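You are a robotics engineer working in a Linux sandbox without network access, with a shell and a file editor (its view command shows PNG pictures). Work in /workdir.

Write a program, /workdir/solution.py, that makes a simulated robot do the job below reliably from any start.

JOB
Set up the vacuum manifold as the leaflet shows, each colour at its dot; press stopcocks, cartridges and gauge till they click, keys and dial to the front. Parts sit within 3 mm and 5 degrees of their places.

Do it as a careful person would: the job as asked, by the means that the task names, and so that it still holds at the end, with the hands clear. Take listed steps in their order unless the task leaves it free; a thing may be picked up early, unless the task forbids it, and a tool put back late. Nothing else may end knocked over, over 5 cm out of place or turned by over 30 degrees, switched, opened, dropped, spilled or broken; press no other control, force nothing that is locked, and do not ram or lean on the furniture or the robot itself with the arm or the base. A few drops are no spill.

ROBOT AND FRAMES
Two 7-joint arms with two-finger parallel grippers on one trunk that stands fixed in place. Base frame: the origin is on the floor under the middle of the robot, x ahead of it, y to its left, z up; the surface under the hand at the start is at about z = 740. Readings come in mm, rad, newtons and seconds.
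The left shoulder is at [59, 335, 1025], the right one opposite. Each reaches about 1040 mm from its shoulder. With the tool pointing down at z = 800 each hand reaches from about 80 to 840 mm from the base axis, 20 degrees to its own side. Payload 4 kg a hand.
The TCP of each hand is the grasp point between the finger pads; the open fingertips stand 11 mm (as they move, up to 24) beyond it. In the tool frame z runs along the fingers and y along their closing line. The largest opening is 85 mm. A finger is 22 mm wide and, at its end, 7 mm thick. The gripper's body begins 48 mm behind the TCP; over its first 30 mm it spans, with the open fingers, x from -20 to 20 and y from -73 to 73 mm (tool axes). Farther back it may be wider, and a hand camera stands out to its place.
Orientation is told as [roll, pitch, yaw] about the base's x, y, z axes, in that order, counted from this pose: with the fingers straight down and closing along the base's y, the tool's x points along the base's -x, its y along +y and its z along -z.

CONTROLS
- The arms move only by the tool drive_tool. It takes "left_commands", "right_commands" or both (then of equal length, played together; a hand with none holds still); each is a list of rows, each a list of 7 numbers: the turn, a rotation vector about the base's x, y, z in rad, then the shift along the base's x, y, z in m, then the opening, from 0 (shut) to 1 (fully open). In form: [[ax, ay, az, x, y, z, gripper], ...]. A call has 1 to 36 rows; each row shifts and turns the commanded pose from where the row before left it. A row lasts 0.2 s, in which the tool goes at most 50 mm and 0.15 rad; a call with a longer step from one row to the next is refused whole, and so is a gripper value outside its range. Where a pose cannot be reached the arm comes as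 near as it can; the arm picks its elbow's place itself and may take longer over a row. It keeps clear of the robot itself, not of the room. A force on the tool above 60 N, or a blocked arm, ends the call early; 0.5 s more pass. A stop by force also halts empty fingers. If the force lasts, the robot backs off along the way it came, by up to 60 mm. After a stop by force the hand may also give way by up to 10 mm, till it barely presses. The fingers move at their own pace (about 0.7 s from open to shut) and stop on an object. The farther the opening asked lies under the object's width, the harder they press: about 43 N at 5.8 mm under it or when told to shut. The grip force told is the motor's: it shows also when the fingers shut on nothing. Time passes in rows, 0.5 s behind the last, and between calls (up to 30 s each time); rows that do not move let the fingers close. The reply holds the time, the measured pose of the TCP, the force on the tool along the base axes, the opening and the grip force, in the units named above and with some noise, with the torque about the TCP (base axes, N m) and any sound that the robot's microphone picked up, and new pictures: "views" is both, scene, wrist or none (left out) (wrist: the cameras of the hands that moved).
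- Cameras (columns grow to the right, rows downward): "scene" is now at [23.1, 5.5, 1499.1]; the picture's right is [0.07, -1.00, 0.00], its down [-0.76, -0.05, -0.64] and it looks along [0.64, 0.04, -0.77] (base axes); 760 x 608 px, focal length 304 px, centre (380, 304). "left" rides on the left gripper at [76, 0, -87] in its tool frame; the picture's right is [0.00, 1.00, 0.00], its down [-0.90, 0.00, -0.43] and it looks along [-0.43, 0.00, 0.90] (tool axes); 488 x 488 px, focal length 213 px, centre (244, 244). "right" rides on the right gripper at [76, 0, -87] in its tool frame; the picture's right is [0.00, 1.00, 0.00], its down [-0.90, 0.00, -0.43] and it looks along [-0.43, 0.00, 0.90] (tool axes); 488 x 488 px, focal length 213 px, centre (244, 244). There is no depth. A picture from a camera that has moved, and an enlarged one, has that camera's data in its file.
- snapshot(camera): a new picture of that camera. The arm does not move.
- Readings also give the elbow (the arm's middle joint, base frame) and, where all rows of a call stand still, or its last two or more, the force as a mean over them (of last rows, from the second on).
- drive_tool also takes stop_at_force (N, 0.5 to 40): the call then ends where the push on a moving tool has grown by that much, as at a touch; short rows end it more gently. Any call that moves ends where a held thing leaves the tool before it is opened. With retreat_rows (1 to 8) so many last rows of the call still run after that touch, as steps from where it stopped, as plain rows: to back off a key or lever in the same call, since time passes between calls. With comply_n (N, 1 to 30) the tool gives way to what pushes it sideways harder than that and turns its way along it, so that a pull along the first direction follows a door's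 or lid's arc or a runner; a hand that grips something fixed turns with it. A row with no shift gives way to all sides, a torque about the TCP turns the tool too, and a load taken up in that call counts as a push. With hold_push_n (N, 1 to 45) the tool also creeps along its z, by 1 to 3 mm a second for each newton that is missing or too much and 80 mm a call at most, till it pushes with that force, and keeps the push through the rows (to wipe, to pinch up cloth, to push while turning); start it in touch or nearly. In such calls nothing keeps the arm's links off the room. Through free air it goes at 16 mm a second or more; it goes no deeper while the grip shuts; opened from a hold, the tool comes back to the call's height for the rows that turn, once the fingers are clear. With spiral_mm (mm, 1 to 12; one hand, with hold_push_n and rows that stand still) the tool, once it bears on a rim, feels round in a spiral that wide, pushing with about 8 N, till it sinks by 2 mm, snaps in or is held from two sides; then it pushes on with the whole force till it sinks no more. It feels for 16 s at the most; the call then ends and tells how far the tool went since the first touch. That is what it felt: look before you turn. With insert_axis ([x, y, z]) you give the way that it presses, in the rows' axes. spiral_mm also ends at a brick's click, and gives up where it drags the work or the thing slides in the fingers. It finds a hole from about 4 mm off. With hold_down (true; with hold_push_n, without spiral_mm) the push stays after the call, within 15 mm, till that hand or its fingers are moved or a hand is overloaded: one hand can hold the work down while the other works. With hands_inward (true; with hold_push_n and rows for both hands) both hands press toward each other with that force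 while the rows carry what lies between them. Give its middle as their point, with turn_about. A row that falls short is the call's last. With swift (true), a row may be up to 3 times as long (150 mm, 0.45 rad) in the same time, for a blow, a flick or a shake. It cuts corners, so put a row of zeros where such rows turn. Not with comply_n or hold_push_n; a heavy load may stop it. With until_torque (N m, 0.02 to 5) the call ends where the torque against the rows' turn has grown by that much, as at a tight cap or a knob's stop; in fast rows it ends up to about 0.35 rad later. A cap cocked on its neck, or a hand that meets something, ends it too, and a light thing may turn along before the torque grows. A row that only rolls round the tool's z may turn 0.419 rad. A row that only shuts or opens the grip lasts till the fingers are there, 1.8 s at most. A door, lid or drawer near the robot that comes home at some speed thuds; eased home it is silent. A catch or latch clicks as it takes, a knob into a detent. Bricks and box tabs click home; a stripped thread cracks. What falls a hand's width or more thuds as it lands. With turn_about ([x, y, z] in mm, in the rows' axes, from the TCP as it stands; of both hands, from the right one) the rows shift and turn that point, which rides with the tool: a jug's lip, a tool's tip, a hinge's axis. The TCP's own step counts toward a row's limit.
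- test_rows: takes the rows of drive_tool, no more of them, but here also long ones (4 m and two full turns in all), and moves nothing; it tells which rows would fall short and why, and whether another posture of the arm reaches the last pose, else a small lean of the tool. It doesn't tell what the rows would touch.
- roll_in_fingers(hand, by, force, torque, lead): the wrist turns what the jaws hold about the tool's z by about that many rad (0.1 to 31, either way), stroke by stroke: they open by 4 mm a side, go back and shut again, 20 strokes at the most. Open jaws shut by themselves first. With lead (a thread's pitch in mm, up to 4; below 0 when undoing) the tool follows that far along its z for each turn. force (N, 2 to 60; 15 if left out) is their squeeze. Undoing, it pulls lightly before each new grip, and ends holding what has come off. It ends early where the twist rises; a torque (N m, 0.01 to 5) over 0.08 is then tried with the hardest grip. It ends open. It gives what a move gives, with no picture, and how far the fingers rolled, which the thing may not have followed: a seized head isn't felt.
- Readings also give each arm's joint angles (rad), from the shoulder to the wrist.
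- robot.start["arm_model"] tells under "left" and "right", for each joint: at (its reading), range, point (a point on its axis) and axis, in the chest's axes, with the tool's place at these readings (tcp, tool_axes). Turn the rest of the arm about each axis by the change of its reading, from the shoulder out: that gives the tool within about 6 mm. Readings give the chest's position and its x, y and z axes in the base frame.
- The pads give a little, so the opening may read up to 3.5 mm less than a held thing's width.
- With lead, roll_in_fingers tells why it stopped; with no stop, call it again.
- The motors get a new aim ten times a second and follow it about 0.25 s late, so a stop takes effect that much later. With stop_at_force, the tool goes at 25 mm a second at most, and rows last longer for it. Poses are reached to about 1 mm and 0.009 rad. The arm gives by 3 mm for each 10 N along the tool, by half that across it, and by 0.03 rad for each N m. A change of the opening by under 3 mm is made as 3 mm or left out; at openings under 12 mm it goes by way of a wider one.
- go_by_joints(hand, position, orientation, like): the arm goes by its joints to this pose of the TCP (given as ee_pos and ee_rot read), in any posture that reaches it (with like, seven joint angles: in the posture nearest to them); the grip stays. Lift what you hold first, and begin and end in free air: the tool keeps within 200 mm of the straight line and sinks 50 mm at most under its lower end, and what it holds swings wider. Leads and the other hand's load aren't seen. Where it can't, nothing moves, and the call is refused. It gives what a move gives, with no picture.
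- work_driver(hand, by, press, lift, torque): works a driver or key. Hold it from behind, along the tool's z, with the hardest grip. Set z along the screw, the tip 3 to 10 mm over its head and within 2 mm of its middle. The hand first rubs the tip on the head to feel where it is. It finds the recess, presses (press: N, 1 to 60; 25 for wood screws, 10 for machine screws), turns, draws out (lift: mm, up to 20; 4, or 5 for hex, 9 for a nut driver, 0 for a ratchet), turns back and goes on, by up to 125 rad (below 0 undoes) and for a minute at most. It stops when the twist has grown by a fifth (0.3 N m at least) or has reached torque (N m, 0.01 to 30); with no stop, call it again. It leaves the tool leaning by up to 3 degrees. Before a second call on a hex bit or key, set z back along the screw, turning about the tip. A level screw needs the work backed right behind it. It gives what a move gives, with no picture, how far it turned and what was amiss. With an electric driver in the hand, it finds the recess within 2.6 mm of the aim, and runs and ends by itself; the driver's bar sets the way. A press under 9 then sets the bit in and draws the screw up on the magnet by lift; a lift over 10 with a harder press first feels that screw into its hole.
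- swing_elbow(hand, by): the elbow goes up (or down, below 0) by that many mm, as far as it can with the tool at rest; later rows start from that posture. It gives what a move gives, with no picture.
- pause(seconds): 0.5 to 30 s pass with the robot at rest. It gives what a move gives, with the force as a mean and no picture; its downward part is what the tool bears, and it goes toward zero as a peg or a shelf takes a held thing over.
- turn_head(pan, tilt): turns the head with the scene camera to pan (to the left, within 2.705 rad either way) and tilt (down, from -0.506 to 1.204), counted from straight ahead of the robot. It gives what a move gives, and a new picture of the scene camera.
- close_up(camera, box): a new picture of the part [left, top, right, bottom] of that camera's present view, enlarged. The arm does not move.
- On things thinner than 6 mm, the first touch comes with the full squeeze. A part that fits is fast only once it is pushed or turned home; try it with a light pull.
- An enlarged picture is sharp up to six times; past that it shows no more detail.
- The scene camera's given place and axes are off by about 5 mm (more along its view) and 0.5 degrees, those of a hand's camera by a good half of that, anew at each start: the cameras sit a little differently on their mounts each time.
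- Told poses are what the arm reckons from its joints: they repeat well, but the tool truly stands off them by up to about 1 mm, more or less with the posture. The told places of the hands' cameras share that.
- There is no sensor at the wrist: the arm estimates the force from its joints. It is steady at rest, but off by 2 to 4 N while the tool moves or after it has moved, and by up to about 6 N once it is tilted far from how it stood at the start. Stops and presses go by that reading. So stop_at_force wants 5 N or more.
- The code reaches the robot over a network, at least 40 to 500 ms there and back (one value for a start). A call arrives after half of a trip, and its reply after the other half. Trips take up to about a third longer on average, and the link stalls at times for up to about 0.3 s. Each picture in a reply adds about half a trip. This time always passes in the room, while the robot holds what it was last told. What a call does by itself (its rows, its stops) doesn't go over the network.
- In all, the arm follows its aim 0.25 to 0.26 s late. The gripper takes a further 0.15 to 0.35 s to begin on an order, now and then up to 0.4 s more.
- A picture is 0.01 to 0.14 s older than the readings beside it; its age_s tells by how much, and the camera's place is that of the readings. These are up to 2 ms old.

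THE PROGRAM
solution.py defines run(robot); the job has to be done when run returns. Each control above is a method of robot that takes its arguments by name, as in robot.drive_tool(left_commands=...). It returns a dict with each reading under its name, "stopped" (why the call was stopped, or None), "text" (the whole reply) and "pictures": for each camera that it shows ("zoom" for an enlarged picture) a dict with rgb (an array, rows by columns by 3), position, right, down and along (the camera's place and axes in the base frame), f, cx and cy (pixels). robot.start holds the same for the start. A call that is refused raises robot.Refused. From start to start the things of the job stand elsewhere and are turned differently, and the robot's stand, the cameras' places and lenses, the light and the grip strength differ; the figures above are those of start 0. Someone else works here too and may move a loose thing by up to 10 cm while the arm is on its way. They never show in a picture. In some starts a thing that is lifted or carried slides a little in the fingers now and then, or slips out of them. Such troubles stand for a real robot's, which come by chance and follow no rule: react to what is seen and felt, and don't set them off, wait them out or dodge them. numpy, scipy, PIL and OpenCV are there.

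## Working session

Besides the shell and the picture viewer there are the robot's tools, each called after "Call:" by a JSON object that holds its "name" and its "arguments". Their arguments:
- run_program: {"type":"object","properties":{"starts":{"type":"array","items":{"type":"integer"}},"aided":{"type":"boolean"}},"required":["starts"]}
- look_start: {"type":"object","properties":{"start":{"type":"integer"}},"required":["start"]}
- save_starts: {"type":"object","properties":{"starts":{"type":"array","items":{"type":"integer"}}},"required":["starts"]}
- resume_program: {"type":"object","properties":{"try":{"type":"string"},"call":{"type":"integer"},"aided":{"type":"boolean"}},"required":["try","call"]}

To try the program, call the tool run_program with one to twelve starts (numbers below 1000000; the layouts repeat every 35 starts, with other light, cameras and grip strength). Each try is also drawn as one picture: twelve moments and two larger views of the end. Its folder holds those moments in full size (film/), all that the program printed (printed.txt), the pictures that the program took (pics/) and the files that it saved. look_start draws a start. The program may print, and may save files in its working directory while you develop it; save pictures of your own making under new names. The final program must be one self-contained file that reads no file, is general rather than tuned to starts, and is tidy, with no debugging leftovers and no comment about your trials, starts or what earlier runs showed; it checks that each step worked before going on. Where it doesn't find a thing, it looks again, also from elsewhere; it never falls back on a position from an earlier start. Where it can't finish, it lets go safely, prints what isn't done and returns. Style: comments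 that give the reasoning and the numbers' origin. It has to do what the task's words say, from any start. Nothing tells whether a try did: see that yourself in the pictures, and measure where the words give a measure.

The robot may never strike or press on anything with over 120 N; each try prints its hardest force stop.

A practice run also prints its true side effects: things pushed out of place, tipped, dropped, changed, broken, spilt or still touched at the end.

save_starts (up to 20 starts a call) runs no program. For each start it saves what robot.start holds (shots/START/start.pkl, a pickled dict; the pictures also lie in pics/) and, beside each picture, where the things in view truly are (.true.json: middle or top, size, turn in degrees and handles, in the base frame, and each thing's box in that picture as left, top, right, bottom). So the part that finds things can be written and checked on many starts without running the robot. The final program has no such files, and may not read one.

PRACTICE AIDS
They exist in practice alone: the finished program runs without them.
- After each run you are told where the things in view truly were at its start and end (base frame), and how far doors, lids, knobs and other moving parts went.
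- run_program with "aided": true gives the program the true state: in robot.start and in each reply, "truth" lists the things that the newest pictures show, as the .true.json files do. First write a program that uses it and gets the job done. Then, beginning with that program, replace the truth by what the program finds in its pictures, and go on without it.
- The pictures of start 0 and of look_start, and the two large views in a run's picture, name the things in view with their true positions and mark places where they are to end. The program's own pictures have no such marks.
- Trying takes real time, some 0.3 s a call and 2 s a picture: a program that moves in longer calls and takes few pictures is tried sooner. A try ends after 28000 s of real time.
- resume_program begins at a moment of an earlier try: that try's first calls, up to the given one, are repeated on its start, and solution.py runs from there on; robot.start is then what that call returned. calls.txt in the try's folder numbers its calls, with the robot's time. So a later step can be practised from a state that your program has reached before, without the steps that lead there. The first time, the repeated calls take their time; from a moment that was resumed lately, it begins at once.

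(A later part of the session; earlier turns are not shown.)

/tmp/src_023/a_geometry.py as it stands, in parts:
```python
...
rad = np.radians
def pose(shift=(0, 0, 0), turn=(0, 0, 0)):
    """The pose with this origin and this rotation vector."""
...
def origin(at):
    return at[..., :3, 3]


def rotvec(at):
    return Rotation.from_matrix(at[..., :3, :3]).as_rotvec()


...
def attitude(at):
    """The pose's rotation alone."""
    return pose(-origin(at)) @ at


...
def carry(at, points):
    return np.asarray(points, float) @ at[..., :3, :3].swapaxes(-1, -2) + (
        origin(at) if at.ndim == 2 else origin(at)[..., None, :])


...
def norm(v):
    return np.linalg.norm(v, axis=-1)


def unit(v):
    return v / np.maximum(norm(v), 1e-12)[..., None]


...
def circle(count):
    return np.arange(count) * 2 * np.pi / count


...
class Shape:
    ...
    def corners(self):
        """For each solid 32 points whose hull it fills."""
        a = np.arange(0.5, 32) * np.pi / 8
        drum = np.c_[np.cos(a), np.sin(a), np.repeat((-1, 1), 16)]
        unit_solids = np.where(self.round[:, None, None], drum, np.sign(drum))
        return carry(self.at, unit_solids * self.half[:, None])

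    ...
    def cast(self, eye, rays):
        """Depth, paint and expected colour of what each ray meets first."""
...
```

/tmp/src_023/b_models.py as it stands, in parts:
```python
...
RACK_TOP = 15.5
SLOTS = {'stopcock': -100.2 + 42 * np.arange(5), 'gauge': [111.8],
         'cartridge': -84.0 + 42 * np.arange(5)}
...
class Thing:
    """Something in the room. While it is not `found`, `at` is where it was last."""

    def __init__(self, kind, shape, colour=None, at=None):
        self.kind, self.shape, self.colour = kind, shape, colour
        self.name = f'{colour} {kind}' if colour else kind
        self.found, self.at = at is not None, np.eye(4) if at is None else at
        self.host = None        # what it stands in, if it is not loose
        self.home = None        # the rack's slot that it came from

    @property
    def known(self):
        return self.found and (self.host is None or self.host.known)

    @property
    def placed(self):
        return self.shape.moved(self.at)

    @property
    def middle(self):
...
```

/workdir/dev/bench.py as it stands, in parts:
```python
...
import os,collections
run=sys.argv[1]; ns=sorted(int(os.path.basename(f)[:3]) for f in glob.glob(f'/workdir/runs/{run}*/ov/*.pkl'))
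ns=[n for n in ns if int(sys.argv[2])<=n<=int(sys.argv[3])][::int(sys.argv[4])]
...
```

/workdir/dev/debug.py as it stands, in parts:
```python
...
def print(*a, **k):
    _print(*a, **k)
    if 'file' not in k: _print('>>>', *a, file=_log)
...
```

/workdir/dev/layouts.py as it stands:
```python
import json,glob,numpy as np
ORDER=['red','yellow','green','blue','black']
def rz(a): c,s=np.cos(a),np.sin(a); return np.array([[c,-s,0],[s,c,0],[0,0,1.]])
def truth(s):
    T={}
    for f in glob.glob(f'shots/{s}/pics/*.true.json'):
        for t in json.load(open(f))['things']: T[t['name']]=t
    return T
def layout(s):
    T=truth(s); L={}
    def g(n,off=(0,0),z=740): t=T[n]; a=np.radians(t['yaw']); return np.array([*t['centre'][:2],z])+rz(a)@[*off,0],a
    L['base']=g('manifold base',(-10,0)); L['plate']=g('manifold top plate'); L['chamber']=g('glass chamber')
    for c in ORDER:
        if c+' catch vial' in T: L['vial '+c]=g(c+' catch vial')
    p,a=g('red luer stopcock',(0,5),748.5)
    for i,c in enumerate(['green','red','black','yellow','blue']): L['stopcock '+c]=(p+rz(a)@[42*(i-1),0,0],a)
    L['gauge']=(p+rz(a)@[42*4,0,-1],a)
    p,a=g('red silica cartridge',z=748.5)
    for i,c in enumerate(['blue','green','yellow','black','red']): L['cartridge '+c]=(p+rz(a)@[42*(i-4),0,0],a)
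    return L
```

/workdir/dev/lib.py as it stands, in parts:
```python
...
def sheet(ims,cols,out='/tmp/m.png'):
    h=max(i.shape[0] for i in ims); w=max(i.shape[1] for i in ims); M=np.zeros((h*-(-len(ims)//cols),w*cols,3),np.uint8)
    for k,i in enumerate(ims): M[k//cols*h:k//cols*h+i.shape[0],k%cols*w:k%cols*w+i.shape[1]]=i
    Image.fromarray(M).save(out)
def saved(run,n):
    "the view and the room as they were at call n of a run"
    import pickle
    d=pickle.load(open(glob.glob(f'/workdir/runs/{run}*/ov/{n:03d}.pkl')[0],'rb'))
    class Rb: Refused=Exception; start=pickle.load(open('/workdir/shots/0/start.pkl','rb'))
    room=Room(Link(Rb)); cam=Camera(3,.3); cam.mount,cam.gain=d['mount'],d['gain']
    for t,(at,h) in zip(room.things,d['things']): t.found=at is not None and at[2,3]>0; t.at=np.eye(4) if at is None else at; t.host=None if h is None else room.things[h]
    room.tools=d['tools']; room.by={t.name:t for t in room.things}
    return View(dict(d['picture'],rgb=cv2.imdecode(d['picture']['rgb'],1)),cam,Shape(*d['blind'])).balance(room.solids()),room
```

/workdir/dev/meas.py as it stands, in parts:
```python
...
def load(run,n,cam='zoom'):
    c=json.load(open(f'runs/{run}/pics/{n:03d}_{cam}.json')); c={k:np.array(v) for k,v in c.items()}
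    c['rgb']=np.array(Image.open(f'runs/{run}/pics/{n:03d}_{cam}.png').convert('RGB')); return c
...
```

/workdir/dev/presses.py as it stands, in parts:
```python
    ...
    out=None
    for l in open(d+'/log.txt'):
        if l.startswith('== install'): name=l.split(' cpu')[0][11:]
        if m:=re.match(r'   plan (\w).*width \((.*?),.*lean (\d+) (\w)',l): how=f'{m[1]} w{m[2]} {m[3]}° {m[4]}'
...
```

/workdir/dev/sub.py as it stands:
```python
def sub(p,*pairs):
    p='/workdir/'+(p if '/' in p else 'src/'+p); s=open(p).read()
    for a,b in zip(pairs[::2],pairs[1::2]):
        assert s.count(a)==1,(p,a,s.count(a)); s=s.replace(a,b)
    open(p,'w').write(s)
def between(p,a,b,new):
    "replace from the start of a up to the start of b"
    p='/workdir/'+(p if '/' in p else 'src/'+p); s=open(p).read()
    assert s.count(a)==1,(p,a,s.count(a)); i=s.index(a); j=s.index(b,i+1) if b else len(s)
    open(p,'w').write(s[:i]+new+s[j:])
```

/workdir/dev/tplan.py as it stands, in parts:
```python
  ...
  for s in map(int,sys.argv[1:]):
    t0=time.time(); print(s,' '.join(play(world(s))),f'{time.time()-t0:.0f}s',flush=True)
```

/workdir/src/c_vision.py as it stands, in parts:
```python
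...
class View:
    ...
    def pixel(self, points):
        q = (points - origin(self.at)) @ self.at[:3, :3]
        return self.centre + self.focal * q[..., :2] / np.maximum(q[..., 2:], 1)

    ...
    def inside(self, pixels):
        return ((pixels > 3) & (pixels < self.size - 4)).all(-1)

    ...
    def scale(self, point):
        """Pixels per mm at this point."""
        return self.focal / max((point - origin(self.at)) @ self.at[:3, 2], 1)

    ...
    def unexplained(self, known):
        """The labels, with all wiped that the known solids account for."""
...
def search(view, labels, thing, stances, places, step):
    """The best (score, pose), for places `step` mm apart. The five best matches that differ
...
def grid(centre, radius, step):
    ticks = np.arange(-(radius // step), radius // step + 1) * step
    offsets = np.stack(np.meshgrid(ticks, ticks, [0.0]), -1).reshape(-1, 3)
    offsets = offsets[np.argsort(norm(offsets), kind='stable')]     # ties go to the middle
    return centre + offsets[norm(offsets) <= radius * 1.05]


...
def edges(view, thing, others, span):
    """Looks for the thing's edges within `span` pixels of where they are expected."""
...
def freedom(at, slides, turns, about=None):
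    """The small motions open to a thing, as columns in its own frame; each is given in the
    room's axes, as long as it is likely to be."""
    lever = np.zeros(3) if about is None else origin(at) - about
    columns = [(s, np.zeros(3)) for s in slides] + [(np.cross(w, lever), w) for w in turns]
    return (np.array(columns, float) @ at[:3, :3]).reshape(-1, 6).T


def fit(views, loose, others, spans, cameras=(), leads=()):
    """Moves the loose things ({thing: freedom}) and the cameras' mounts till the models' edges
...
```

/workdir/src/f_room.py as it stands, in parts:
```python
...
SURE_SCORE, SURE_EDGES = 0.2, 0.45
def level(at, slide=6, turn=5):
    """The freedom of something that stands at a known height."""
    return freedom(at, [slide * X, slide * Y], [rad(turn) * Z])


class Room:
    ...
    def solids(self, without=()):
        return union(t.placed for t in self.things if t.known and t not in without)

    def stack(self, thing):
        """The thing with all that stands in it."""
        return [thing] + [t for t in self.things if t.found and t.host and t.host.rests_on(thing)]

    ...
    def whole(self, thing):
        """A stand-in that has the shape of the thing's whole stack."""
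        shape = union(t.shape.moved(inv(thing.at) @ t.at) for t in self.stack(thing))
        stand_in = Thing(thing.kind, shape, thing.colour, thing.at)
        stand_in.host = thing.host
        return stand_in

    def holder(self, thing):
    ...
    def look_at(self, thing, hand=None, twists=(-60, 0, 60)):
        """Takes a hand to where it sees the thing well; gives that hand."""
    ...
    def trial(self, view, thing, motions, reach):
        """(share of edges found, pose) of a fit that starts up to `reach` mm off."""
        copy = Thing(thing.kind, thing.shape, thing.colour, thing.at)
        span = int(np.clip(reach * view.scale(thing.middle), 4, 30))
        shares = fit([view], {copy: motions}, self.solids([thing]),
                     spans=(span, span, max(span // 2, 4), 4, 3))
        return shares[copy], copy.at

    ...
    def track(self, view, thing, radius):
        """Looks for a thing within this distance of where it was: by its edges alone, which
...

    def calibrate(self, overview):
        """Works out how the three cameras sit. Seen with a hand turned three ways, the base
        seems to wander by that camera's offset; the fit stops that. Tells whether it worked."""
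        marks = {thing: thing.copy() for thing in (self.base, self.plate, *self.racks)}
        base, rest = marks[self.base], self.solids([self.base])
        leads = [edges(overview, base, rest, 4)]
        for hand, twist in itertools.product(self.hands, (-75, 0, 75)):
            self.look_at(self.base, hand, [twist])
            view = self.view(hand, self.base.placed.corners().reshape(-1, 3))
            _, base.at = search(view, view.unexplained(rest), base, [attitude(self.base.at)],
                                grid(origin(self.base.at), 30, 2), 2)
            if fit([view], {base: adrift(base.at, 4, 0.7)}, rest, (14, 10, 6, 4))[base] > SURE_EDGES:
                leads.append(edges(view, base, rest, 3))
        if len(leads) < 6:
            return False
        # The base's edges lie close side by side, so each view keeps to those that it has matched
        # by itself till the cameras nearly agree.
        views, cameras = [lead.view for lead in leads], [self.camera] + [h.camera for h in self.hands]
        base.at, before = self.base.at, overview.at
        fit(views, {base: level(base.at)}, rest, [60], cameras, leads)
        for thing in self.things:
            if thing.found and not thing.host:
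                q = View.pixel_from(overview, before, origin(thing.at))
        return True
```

```bash
cd /workdir; python3 - <<'EOF'
exec(open('/workdir/dev/sub.py').read())
between('f_room.py','    def calibrate(self, overview):',None,'''    def calibrate(self, overview):
        """Works out how the three cameras sit. Seen with a hand turned three ways, the base
        seems to wander by that camera's offset; the fit stops that. Tells whether it worked."""
        views = [overview]
        for hand, twist in itertools.product(self.hands, (-75, 0, 75)):
            self.look_at(self.base, hand, [twist])
            views.append(self.view(hand, self.base.placed.corners().reshape(-1, 3)))
        return self.reconcile(views)

    def reconcile(self, views):
        base, rest, leads = self.base.copy(), self.solids([self.base]), []
        for view in views:
            _, base.at = search(view, view.unexplained(rest), base, [attitude(self.base.at)],
                                grid(origin(self.base.at), 30, 2), 2)
            adrift = freedom(base.at, 4 * np.eye(3), rad(0.7) * np.eye(3))
            if fit([view], {base: adrift}, rest, (14, 10, 6, 4))[base] > SURE_EDGES:
                leads.append(edges(view, base, rest, 3))
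        # The base's edges lie close side by side, so each view keeps to those that it has matched
        # by itself till the cameras nearly agree.
        base.at, cameras = self.base.at, [self.camera] + [hand.camera for hand in self.hands]
        if len(leads) < len(views) - 1 or fit(
                views, {base: level(base.at)}, rest, (60, 6, 4, 3), cameras, leads)[base] < SURE_EDGES:
            return False
        # Most of the head camera's error showed as one shift of the whole table.
        shift = pose(origin(base.at) - origin(self.base.at))
        for thing in self.things:
            thing.at = shift @ thing.at
        for thing in self.things:
            if not thing.host:
                self.track(views[0], thing, 8)
        self.base.at = base.at
        return True
''')
sub('f_room.py','''        copy = Thing(thing.kind, thing.shape, thing.colour, thing.at)
''','''        copy = thing.copy()
''','''        shares = fit([view], {copy: motions}, self.solids([thing]),
                     spans=(span, span, max(span // 2, 4), 4, 3))
''','''        shares = fit([view], {copy: motions}, self.solids([thing]), (span, span, max(span // 2, 4), 4, 3))
''','''        stand_in = Thing(thing.kind, shape, thing.colour, thing.at)
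        stand_in.host = thing.host
        return stand_in
''','''        return thing.copy(shape)
''')
sub('b_models.py','''    @property
    def known(self):''','''    def copy(self, shape=None):
        """A stand-in to try poses with."""
        other = Thing(self.kind, shape or self.shape, self.colour, self.at)
        other.host = self.host
        return other

    @property
    def known(self):''')
EOF
cat > dev/tcal.py <<'EOF'
from lib import *
import re,time
for run in sys.argv[1:]:
    d=glob.glob(f'/workdir/runs/{run}')[0]; txt=open(d+'/log.txt').read()
    part=txt[txt.index('== calibrate'):txt.index('== install')]
    ns=[(int(a),b) for a,b in re.findall(r"^(\d+) close_up \{'camera': '(left|right)'",part,re.M)]
    first=max(int(os.path.basename(f)[:3]) for f in glob.glob(d+'/ov/*.pkl') if int(os.path.basename(f)[:3])<ns[0][0]) if (os:=__import__('os')) else 0
    _,room=saved(run,ns[0][0])
    views=[saved(run,first)[0]]; views[0].camera=room.camera
    for n,side in ns:
        v=saved(run,n)[0]; v.camera=room.hands[side=='right'].camera; views.append(v)
    t0=time.time(); ok=room.reconcile(views)
    m=re.findall(r"fit base .* at \[(.*?)\].*err \[(.*?)\]",part)[-1]; true=np.array(m[0].split(),float)-np.array(m[1].split(),float)
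    print(run,ok,f'{time.time()-t0:.0f}s','base err',(origin(room.base.at)-true)[:2],'old',m[1])
    for c in [room.camera]+[h.camera for h in room.hands]: print('   ',origin(c.mount),np.degrees(rotvec(c.mount)))
    print('   old',*re.findall(r'mount (.*)',part),sep='\n      ')
    print('   shares',[round(room.trial(v,room.base,level(room.base.at,.01,.01),1)[0],2) for v in views])
    for name in ('plate','chamber','red vial','black vial'):
        m=re.findall(rf"fit {name} .* at \[(.*?)\].*err \[(.*?)\]",part)[-1]; true=np.array(m[0].split(),float)-np.array(m[1].split(),float)
        print('   ',name,(origin(room.by[name].at)-true)[:2],end='')
    print()
EOF
python3 dev/tcal.py 023_start8 023_start3 023_start7 023_start9 023_start4
```

```text
023_start8 True 3s base err [-1.27  0.93] old -1.3 -0.2  0.5
    [ 7.7  -3.02 -5.62] [-0.06 -0.62 -0.74]
    [1.53 0.03 3.51] [ 0.22  0.51 -0.44]
    [ 2.52 -4.33 -3.87] [-0.25  0.46 -0.55]
   old
      [ 5.61  6.73 -2.3 ] [ 0.43 -0.37  0.02]
      [-1.69 -2.96 -1.28] [-0.4   0.61 -0.06]
      [ 5.02 -2.02 -2.37] [ 0.08 -0.06  0.01]
   shares [np.float64(0.92), np.float64(0.94), np.float64(0.91), np.float64(0.91), np.float64(0.82), np.float64(0.92), np.float64(0.82)]
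    plate [-6.68  4.14]    chamber [-5.44 -0.01]    red vial [1.44 3.83]    black vial [3.35 3.19]
023_start3 True 4s base err [-0.7   0.51] old -0.6  0.4  0.5
    [-3.45 -0.37  4.54] [ 0.14 -0.1  -0.3 ]
    [ 0.95 -0.94 -2.38] [ 0.21  0.04 -0.03]
    [-0.28  3.65 -8.26] [-0.09  0.09  0.29]
   old
      [-0.21 -1.8   6.46] [ 0.08 -0.29 -0.38]
      [ 1.53 -0.61 -2.41] [ 0.28 -0.07  0.05]
      [-1.6   5.31 -7.44] [0.27 0.3  0.45]
   shares [np.float64(0.91), np.float64(0.95), np.float64(0.9), np.float64(0.92), np.float64(0.84), np.float64(0.84), np.float64(0.92)]
    plate [0.87 1.18]    chamber [0.58 2.22]    red vial [0.47 0.54]    black vial [0.11 1.12]
023_start7 True 4s base err [0.39 0.05] old 0.4 0.1 0.5
    [0.51 0.32 0.02] [-0.89 -0.5   0.12]
    [ 1.47 -1.01 -1.81] [-0.54 -0.31 -0.43]
    [ 5.04  1.21 -3.3 ] [-0.03 -0.6  -0.05]
   old
      [-0.83  1.9   0.55] [-0.79 -0.42  0.13]
      [ 1.47 -0.94 -1.8 ] [-0.53 -0.31 -0.43]
      [ 5.03  1.21 -3.3 ] [-0.03 -0.59 -0.05]
   shares [np.float64(1.0), np.float64(0.86), np.float64(0.96), np.float64(0.92), np.float64(0.94), np.float64(0.89), np.float64(0.99)]
    plate [2.57 2.64]    chamber [0.58 2.52]    red vial [ 0.82 -0.27]    black vial [2.5  1.31]
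023_start9 True 3s base err [-0.73 -0.67] old -0.7 -0.6  0.5
    [-1.57  3.04 -7.69] [ 0.02 -0.42  0.13]
    [-0.53  3.83  3.8 ] [ 0.15 -0.11  0.54]
    [-2.13 -0.5   1.02] [ 0.26  0.27 -0.12]
   old
      [ 0.61 -2.01 -7.95] [-0.28 -0.55  0.06]
      [-0.81  3.26  3.44] [-0.   -0.04  0.54]
      [-2.23 -0.33  1.02] [ 0.3   0.29 -0.16]
   shares [np.float64(0.89), np.float64(0.57), np.float64(0.89), np.float64(0.9), np.float64(0.91), np.float64(0.93), np.float64(0.92)]
    plate [-0.72  0.74]    chamber [-1.15  0.03]    red vial [0.98 0.03]    black vial [-0.05  0.19]
023_start4 True 3s base err [-0.81 -0.81] old -0.8 -0.8  0.5
    [-1.51  6.25  2.47] [-0.29  0.2   0.42]
    [2.24 0.51 0.46] [ 0.43 -0.14  0.08]
    [-1.17 -0.84 -1.77] [-0.22 -0.25  0.2 ]
   old
      [ 1.18 11.86  5.01] [0.04 0.02 0.45]
      [2.06 0.7  0.43] [ 0.48 -0.09  0.06]
      [-1.17 -0.89 -1.8 ] [-0.23 -0.25  0.19]
   shares [np.float64(0.89), np.float64(0.99), np.float64(0.92), np.float64(0.92), np.float64(0.74), np.float64(0.84), np.float64(0.92)]
    plate [0.37 0.02]    chamber [-0.76  1.3 ]    red vial [-0.74 -2.46]    black vial [ 0.77 -0.74]
```

```bash
cd /workdir; grep -E "search|fit|>>>" runs/023_start17/log.txt | cut -c1-150 | head -70; ls runs/023_start17/ov
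```

```text
   search base 20601 0.73 [438.  54. 740.]
   fit base q0.86 d [-0.3 -0.1  0. ] [0. 0. 0.] at [437.7  53.9 740. ] 169.5 | err [ 5.8 -8.3  0.5] yaw -0 tilt 0/0
   search plate 20601 0.83 [686. 411. 740.]
   fit plate q0.97 d [-0.6 -0.6  0. ] [0.  0.  0.4] at [685.4 410.4 740. ] 21.4 | err [  9.4 -11.6   0. ] yaw -1 tilt 0/0
   search leaflet 44314 0.81 [805. 115. 740.]
   fit leaflet q0.89 d [2.9 0.4 0. ] [0.  0.  0.9] at [807.9 115.4 740. ] -99.6 
   search rack 15971 0.73 [ 548. -193.  740.]
   fit rack q0.77 d [-2.4 -1.   0. ] [0.  0.  1.4] at [ 545.6 -194.   740. ] -85.6 
   search rack 15554 0.70 [ 628. -179.  740.]
   fit rack q0.35 d [0.7 1.5 0. ] [ 0.   0.  -0.6] at [ 628.7 -177.5  740. ] 89.4 
   search chamber 15554 0.88 [419. 277. 740.]
   fit chamber q0.88 d [-0.6 -0.4  0. ] [0. 0. 0.] at [418.4 276.6 740. ] 88.5 | err [ 7.4 -8.4  0. ] yaw -0 tilt 0/0
   search red vial 61625 0.74 [457. -81. 740.]
   fit red vial q0.87 d [0.8 0.4 0. ] [ 0.  0. -0.] at [457.8 -80.6 740. ] -0.0 | err [ 4.8 -7.6  0. ] yaw 0 tilt 0/0
   search yellow vial 61577 0.79 [530. 200. 740.]
   fit yellow vial q0.90 d [-1.  -0.4  0. ] [ 0.   0.  -0.8] at [529.  199.6 740. ] -0.8 | err [ 7.  -9.4  0. ] yaw 0 tilt 0/0
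   search green vial 61530 0.87 [ 806. -233.  740.]
   fit green vial q0.87 d [-0.1 -0.   0. ] [0. 0. 0.] at [ 805.9 -233.   740. ] 0.0 | err [  4.9 -11.    0. ] yaw 0 tilt 0/0
   search blue vial 61486 0.64 [668. 219. 740.]
   fit blue vial q0.93 d [-0.7 -0.3  0. ] [ 0.  0. -0.] at [667.3 218.7 740. ] -0.0 | err [  7.3 -10.3   0. ] yaw 0 tilt 0/0
   search black vial 61438 0.70 [740. 103. 740.]
   fit black vial q0.94 d [-0.2 -0.2  0. ] [0. 0. 0.] at [739.8 102.8 740. ] 0.0 | err [  6.8 -10.2   0. ] yaw 0 tilt 0/0
   search rack 4859 0.10 [618. 598. 740.]
   search rack 9046 0.11 [448. 490. 740.]
   search rack 4552 0.12 [513. 229. 740.]
   search rack 5192 0.32 [472. 285. 740.]
   fit rack q0.25 d [ 3.7 -2.6  0. ] [ 0.   0.  -0.3] at [475.7 282.4 740. ] -100.8 
   search rack 6144 0.64 [ 621. -175.  740.]
   fit rack q0.26 d [-0.2 -0.3  0. ] [ 0.   0.  -0.6] at [ 620.8 -175.3  740. ] 89.4 
   search rack 11082 0.57 [ 627. -198.  740.]
   fit rack q0.69 d [3.5 5.6 0. ] [ 0.   0.  -1.2] at [ 630.5 -192.4  740. ] -89.7 
>>> not found: red cartridge, yellow cartridge, green cartridge, blue cartridge, black cartridge
011.jpg
011.pkl
013.jpg
013.pkl
015.jpg
015.pkl
018.jpg
018.pkl
021.jpg
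021.pkl
024.jpg
024.pkl
026.jpg
026.pkl
```

```bash
cd /workdir; cat dev/bench.py dev/data.py dev/t3.py dev/t4.py; ls dev; ls shots
```

```text
exec(open('/workdir/dev/lib.py').read())
import os,collections
run=sys.argv[1]; ns=sorted(int(os.path.basename(f)[:3]) for f in glob.glob(f'/workdir/runs/{run}*/ov/*.pkl'))
ns=[n for n in ns if int(sys.argv[2])<=n<=int(sys.argv[3])][::int(sys.argv[4])]
rng=np.random.default_rng(0); R=collections.defaultdict(list)
for n in ns:
    v,room=saved(run,n)
    for t in room.things:
        if not t.known or t.kind=='leaflet' or not v.shows(t) or v.scale(t.middle)<0.9: continue
        if t.host is None and t.at[2,3]>741: continue
        d,_,_=(room.solids(room.stack(t))+v.blind).cast(origin(v.at),unit(t.middle-origin(v.at))[None])
        if d[0]<norm(t.middle-origin(v.at))-10 and t.size<100: continue
        true=t.at
        for neg in (0,1):
            if neg and t.host: continue
            a=rng.uniform(0,6.3); off=np.array([np.cos(a),np.sin(a),0])*(rng.uniform(35,70) if neg else 4)
            room.move(t,pose(off)@true)
            if v.shows(t):
                labels=v.unexplained(room.solids(room.stack(t)))
                sc,at=search(v,labels,room.whole(t),[attitude(t.at)],grid(origin(t.at),12,2),2)
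                room.move(t,at); tr=Thing(t.kind,t.shape,t.colour,at)
                span=int(np.clip((2+t.size/30)*v.scale(t.middle),4,30))
                q=fit([v],{tr:level(at)},room.solids([t]),spans=(span,span,max(span//2,4),4,3))[tr]
                R[t.kind+(' in' if t.host and t.host.kind!='rack' else ''),neg].append((sc,q,norm(origin(tr.at)-origin(true)),n,t.colour))
            room.move(t,true)
for k in sorted(R):
    a=np.array([r[:3] for r in R[k]]); 
    print(k,len(a),'score',np.percentile(a[:,0],[0,10,50,90,100]).round(2),'q',np.percentile(a[:,1],[0,10,50,90,100]).round(2),*([] if k[1] else ['err',np.percentile(a[:,2],[50,90,100]).round(1)]))
    w=sorted(R[k],key=lambda r:(r[0]+r[1])*(-1 if k[1] else 1))[:3]; print('      ',[(round(r[0],2),round(r[1],2),r[3],r[4]) for r in w])
import pickle,glob,numpy as np
RUNS={3:'011_start3',**{s:f'012_start{s}' for s in (1,2,5,9,12,14,18)}}
def pictures(s):
    L=pickle.load(open(f'runs/{RUNS[s]}/log.pkl','rb')); tiles=[]; wrist=[]; last=None
    for n,k,r in L:
        if 'left_ee_pos' in r: last=r
        if n=='close_up':
            if k['camera']=='scene': tiles.append(r['pictures']['zoom'])
            else: wrist.append((k['camera'],r['pictures']['zoom'],last))
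    return tiles,wrist
def mosaic(tiles):
    cx=max(t['cx'] for t in tiles); cy=max(t['cy'] for t in tiles)
    offs=[(round(cx-t['cx']),round(cy-t['cy'])) for t in tiles]; h,w=tiles[0]['rgb'].shape[:2]
    rgb=np.zeros((max(o[1] for o in offs)+h,max(o[0] for o in offs)+w,3),np.uint8)
    for t,(x,y) in zip(tiles,offs): rgb[y:y+h,x:x+w]=t['rgb']
    return dict(tiles[0],rgb=rgb,cx=cx,cy=cy)
from lib import *
from data import *
from layouts import layout
import time,pickle
class Rb: Refused=Exception
ims=[]
_s=search
def search(view,labels,thing,*a):
    r=_s(view,labels,thing,*a); S.setdefault(thing.name,[]).append(round(float(r[0]),2)); return r
import lib; lib.search=search
_f=fit
def fit(*a,**k):
    q=_f(*a,**k)
    for t in q: S.setdefault(t.name,[]).append(f"q{q[t]:.2f}")
    return q
lib.fit=fit
for s in map(int,sys.argv[1:]):
    L=layout(s); rb=Rb(); rb.start=pickle.load(open(f'shots/{s}/start.pkl','rb')); room=Room(Link(rb)); S={}
    t,wr=pictures(s); v=View(mosaic(t),room.camera,union([])).balance(box((0,1),(0,1),(-2,-1),'any')); t0=time.time()
    room.take_stock(v); room.base.at is None and print(S); off=origin(room.base.at)-L['base'][0]; out=[]
    for t in room.things:
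        k=' '.join(t.name.split()[::-1])
        if t.at is None: out.append(f'{t.name} MISSING {S.get(t.name)}')
        elif k in L: e=norm(origin(t.at)-L[k][0]-off); out.append(f'{t.kind[0]}{e:.0f}/{' '.join(map(str,S.get(t.name,[])))}'+(' WRONG' if e>8 else ''))
        else: out.append(f'{t.name} {origin(t.at)[:2].round()} {np.degrees(heading(t.at)):.0f} {S.get(t.name)}')
    print(s,f'{time.time()-t0:.0f}s',*out)
from lib import *
from data import *
import pickle
class Rb: Refused=Exception
ims=[]
for s in map(int,sys.argv[1:]):
    rb=Rb(); rb.start=pickle.load(open(f'shots/{s}/start.pkl','rb')); room=Room(Link(rb))
    t,wr=pictures(s); v=View(mosaic(t),room.camera,union([])).balance(box((0,1),(0,1),(-2,-1),'any'))
    room.take_stock(v); r=room.racks[0]
    p=v.pixel(origin(r.at)).astype(int); c=np.s_[p[1]-110:p[1]+90,p[0]-230:p[0]+230]
    ims+=[cv2.resize(drawn(v,room.things)[c],None,fx=2,fy=2),cv2.resize(LAB[v.labels][c].astype(np.uint8),None,fx=2,fy=2,interpolation=0)]
    labels=v.unexplained(room.solids([r,*room.stopcocks]))
    print(np.array([[matches(v,labels,part,[attitude(r.at)],grid(carry(r.at,(x,0,8.5)),4,1))[0][0] for x in SLOTS['stopcock']] for part in room.stopcocks]))
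sheet(ims,2)
at.sh
base0.py
base1.py
bench.py
build.sh
data.py
debug.py
dimfit.py
dims.py
dims2.py
eng0.py
gaugepos.py
layouts.py
lg.sh
lib.py
meas.py
mont.py
ov.py
presses.py
rackdims.py
slides.py
sub.py
t1.py
t2.py
t3.py
t4.py
tcal.py
tplan.py
0
1
10
11
12
13
14
15
16
17
18
19
2
3
4
5
6
7
8
9
```

```bash
cd /workdir; cat > /tmp/a.py <<'EOF'
from lib import *
import os
ims=[]
for run in ['023_start7']:
    ns=sorted(int(os.path.basename(f)[:3]) for f in glob.glob(f'/workdir/runs/{run}/ov/*.pkl'))
    for n in ns:
        if n<250: continue
        v,room=saved(run,n)
        for r,kind in zip(room.racks,('stopcock','cartridge')):
            for x in list(SLOTS[kind])+(list(SLOTS['gauge']) if kind=='stopcock' else []):
                p=carry(r.at,(x,0,RACK_TOP)); q=v.pixel(p)
                if v.inside(q-40) and v.inside(q+40) and v.scale(p)>3.5 and (room.solids()+v.blind).cast(origin(v.at),unit(p-origin(v.at))[None])[0][0]>norm(p-origin(v.at))-1:
                    g=np.stack(np.meshgrid(np.linspace(-12,12,240),np.linspace(12,-12,240)),-1)
                    P=carry(r.at,np.c_[g.reshape(-1,2)+(x,0),np.full(240*240,RACK_TOP)])
                    im=cv2.remap(np.clip(v.rgb,0,255).astype(np.uint8),v.pixel(P).reshape(240,240,2).astype(np.float32),None,cv2.INTER_CUBIC)
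                    cv2.circle(im,(120,120),36,(255,0,255),1); cv2.putText(im,f'{n} {kind[0]} {x:.0f}',(3,15),0,.5,(255,255,0))
                    ims.append(im)
print(len(ims)); sheet(ims[:: max(1,len(ims)//15)][:15],5)
EOF
cd dev && python3 /tmp/a.py 2>&1 | tail -3 || true; cd /workdir; PYTHONPATH=dev python3 /tmp/a.py
```

```text
  File "/tmp/a.py", line 1, in <module>
    from lib import *
ModuleNotFoundError: No module named 'lib'Traceback (most recent call last):
  File "/tmp/a.py", line 1, in <module>
    from lib import *
  File "/workdir/dev/lib.py", line 3, in <module>
    for f in sorted(glob.glob('/workdir/src/*.py')): exec(compile(open(f).read(),f,'exec'))
                                                     ~~~~^^^^^^^^^^^^^^^^^^^^^^^^^^^^^^^^^^
  File "/workdir/src/a_geometry.py", line 5, in <module>
    import cv2
ModuleNotFoundError: No module named 'cv2'
```

View /tmp/m.png

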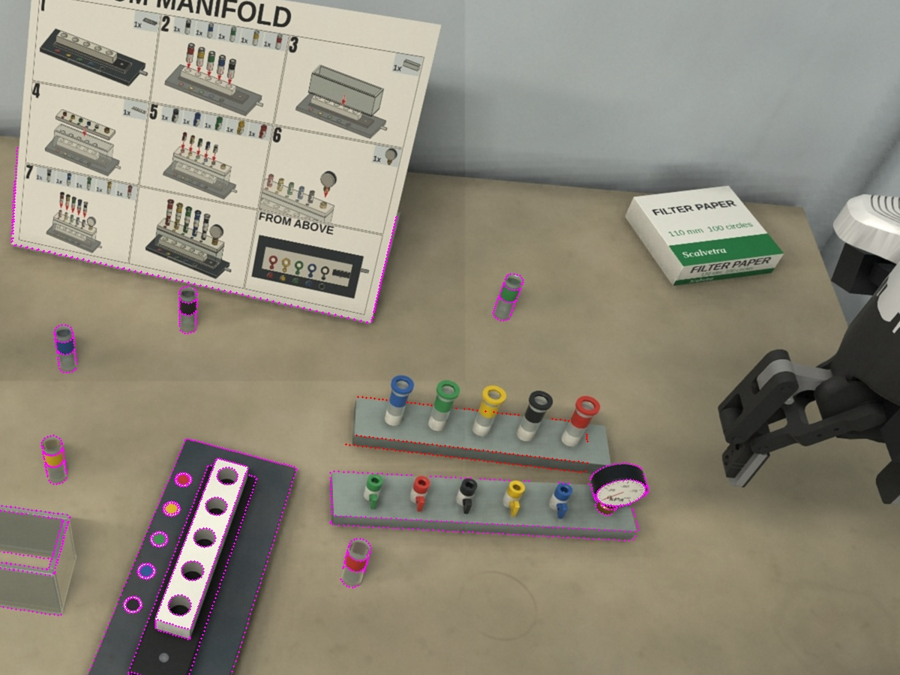

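```bash
cd /workdir; cat dev/layouts.py; cat > /tmp/b.py <<'EOF'
import sys; sys.path.insert(0,'/workdir/dev')
from lib import *
import json
for s in range(20):
    T={}
    for f in glob.glob(f'/workdir/shots/{s}/**/*.true.json',recursive=True):
        j=json.load(open(f)); j=j.get('things',j) if isinstance(j,dict) else j
        for u in j: T[u['name']]=u
    out=[]
    for kind in ('cartridge','stopcock'):
        P={n.split()[0]:np.array(u['centre'][:2]) for n,u in T.items() if kind in n}
        if kind=='stopcock': P.update({'gauge':np.array(u['centre'][:2]) for n,u in T.items() if 'gauge' in n})
        if len(P)<2: out.append('-'); continue
        A=np.array(list(P.values())); d=np.linalg.svd(A-A.mean(0))[2][0]; k=sorted(P,key=lambda n:P[n]@d)
        out.append(' '.join(n[:3] for n in k)+' '+str(np.diff([P[n]@d for n in k]).round(0)))
    print(s,*out,sep=' | ')
print({n:u.get('size') for n,u in T.items()})
EOF
python3 /tmp/b.py; (echo "import sys; sys.path.insert(0,'/workdir/dev')"; cat /tmp/a.py) > /tmp/a2.py; python3 /tmp/a2.py
```

```text
import json,glob,numpy as np
ORDER=['red','yellow','green','blue','black']
def rz(a): c,s=np.cos(a),np.sin(a); return np.array([[c,-s,0],[s,c,0],[0,0,1.]])
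def truth(s):
    T={}
    for f in glob.glob(f'shots/{s}/pics/*.true.json'):
        for t in json.load(open(f))['things']: T[t['name']]=t
    return T
def layout(s):
    T=truth(s); L={}
    def g(n,off=(0,0),z=740): t=T[n]; a=np.radians(t['yaw']); return np.array([*t['centre'][:2],z])+rz(a)@[*off,0],a
    L['base']=g('manifold base',(-10,0)); L['plate']=g('manifold top plate'); L['chamber']=g('glass chamber')
    for c in ORDER:
        if c+' catch vial' in T: L['vial '+c]=g(c+' catch vial')
    p,a=g('red luer stopcock',(0,5),748.5)
    for i,c in enumerate(['green','red','black','yellow','blue']): L['stopcock '+c]=(p+rz(a)@[42*(i-1),0,0],a)
    L['gauge']=(p+rz(a)@[42*4,0,-1],a)
    p,a=g('red silica cartridge',z=748.5)
    for i,c in enumerate(['blue','green','yellow','black','red']): L['cartridge '+c]=(p+rz(a)@[42*(i-4),0,0],a)
    return L
0 | red yel gre blu [84. 42. 42.] | gre red yel blu [41. 84. 42.]
1 | red yel gre blu [84. 42. 42.] | gre red yel blu [42. 84. 42.]
2 | red yel gre blu [84. 41. 42.] | gre red yel blu [41. 85. 41.]
3 | red yel gre blu [84. 42. 42.] | gre red yel blu [42. 84. 42.]
4 | red yel gre blu [84. 42. 42.] | gre red yel blu [42. 84. 42.]
5 | red yel gre blu [84. 42. 42.] | gre red yel blu [42. 84. 42.]
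6 | red yel gre blu [84. 42. 41.] | gre red yel blu [42. 84. 42.]
7 | red yel gre blu [84. 42. 43.] | gre red yel blu [42. 84. 42.]
8 | red yel gre blu [84. 42. 42.] | gre red yel blu [42. 84. 42.]
9 | red yel gre blu [84. 42. 42.] | gre red yel blu [42. 84. 42.]
10 | red yel gre blu [84. 41. 42.] | gre red yel blu [42. 84. 42.]
11 | red yel gre blu [84. 42. 42.] | gre red yel blu [42. 84. 42.]
12 | red yel gre blu [85. 41. 42.] | gre red yel blu [42. 83. 42.]
13 | red yel gre blu [84. 42. 42.] | gre red yel blu [42. 84. 42.]
14 | red yel gre blu [83. 42. 42.] | gre red yel blu [42. 84. 42.]
15 | red yel gre blu [84. 42. 41.] | gre red yel blu [42. 84. 42.]
16 | red yel gre blu [84. 42. 42.] | gre red yel blu [42. 84. 42.]
17 | red yel gre blu [84. 42. 42.] | gre red yel blu [42. 84. 41.]
18 | red yel gre blu [84. 42. 42.] | gre red yel blu [42. 84. 42.]
19 | red yel gre blu [84. 43. 42.] | gre red yel blu [42. 84. 42.]
{'manifold base': [290.0, 110.0, 39.0], 'red catch vial': [18.0, 18.0, 52.0], 'yellow catch vial': [18.0, 18.0, 52.0], 'green catch vial': [18.0, 18.0, 52.0], 'blue catch vial': [18.0, 18.0, 52.0], 'black catch vial': [18.0, 18.0, 52.0], 'glass chamber': [226.0, 58.0, 70.0], 'manifold top plate': [226.0, 58.0, 28.0], 'red luer stopcock': [14.0, 24.0, 32.0], 'red silica cartridge': [21.0, 20.0, 62.0], 'yellow luer stopcock': [14.0, 24.0, 32.0], 'yellow silica cartridge': [21.0, 20.0, 62.0], 'green luer stopcock': [14.0, 24.0, 32.0], 'green silica cartridge': [21.0, 20.0, 62.0], 'blue luer stopcock': [14.0, 24.0, 32.0], 'blue silica cartridge': [21.0, 20.0, 62.0]}
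14
```

View /tmp/m.png

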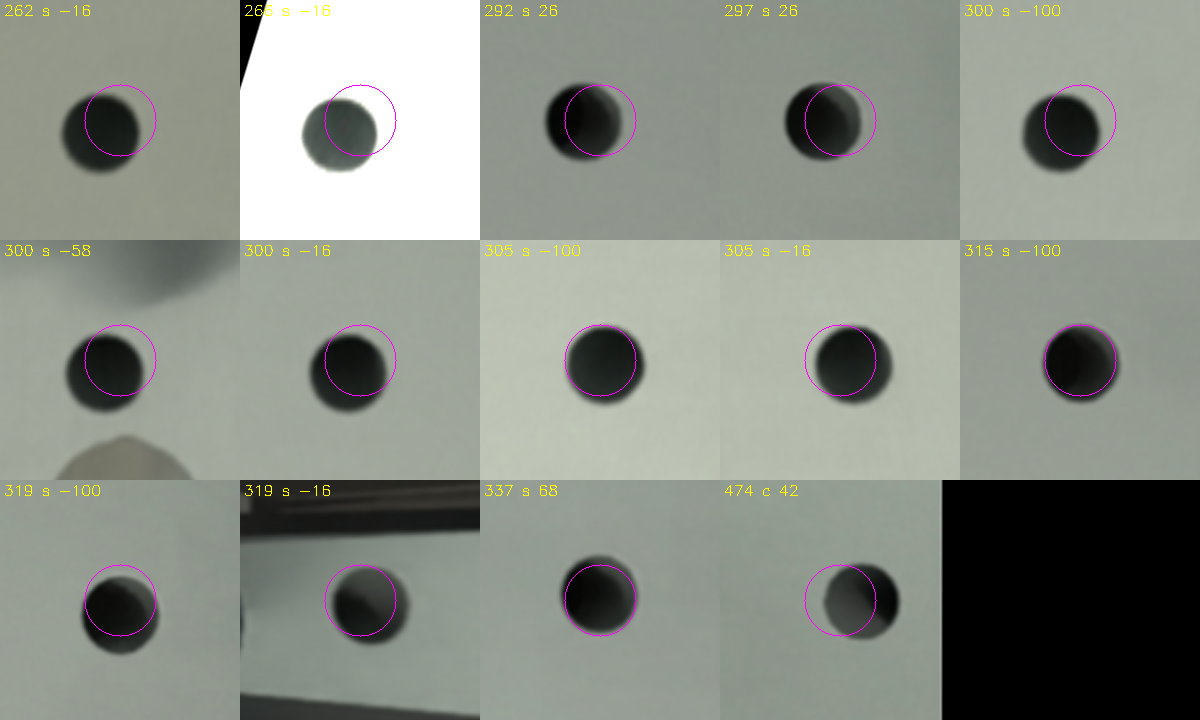

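```bash
cd /workdir; cat > /tmp/c.py <<'EOF'
import sys; sys.path.insert(0,'/workdir/dev')
from lib import *
from layouts import layout
ims=[]
def rect(v,at,z=RACK_TOP,L=242):
    g=np.stack(np.meshgrid(np.linspace(-160,160,1280),np.linspace(40,-40,320)),-1)
    P=carry(at,np.c_[g.reshape(-1,2),np.full(1280*320,z)])
    im=cv2.remap(np.clip(v.rgb,0,255).astype(np.uint8),v.pixel(P).reshape(320,1280,2).astype(np.float32),None,cv2.INTER_CUBIC)
    cv2.rectangle(im,(int(640-L*2),160-98),(int(640+L*2),160+98),(255,0,255),1)
    for x in SLOTS['cartridge']: cv2.circle(im,(int(640+4*x),160),30,(255,0,255),1)
    return im
import os; os.chdir('/workdir')
for run,n,s in (('023_start17',26,17),('023_start17',24,17)):
    v,room=saved(run,n); p,a=layout(s)['cartridge yellow']; ims.append(rect(v,pose((p[0],p[1],740),a*Z)))
    print(p,np.degrees(a))
v,room=saved('023_start7',11); p,a=layout(7)['cartridge yellow']; ims.append(rect(v,pose((p[0],p[1],740),a*Z)))
sheet(ims,1)
EOF
python3 /tmp/c.py
```

```text
[ 623.  -188.   748.5] -90.0
[ 623.  -188.   748.5] -90.0
```

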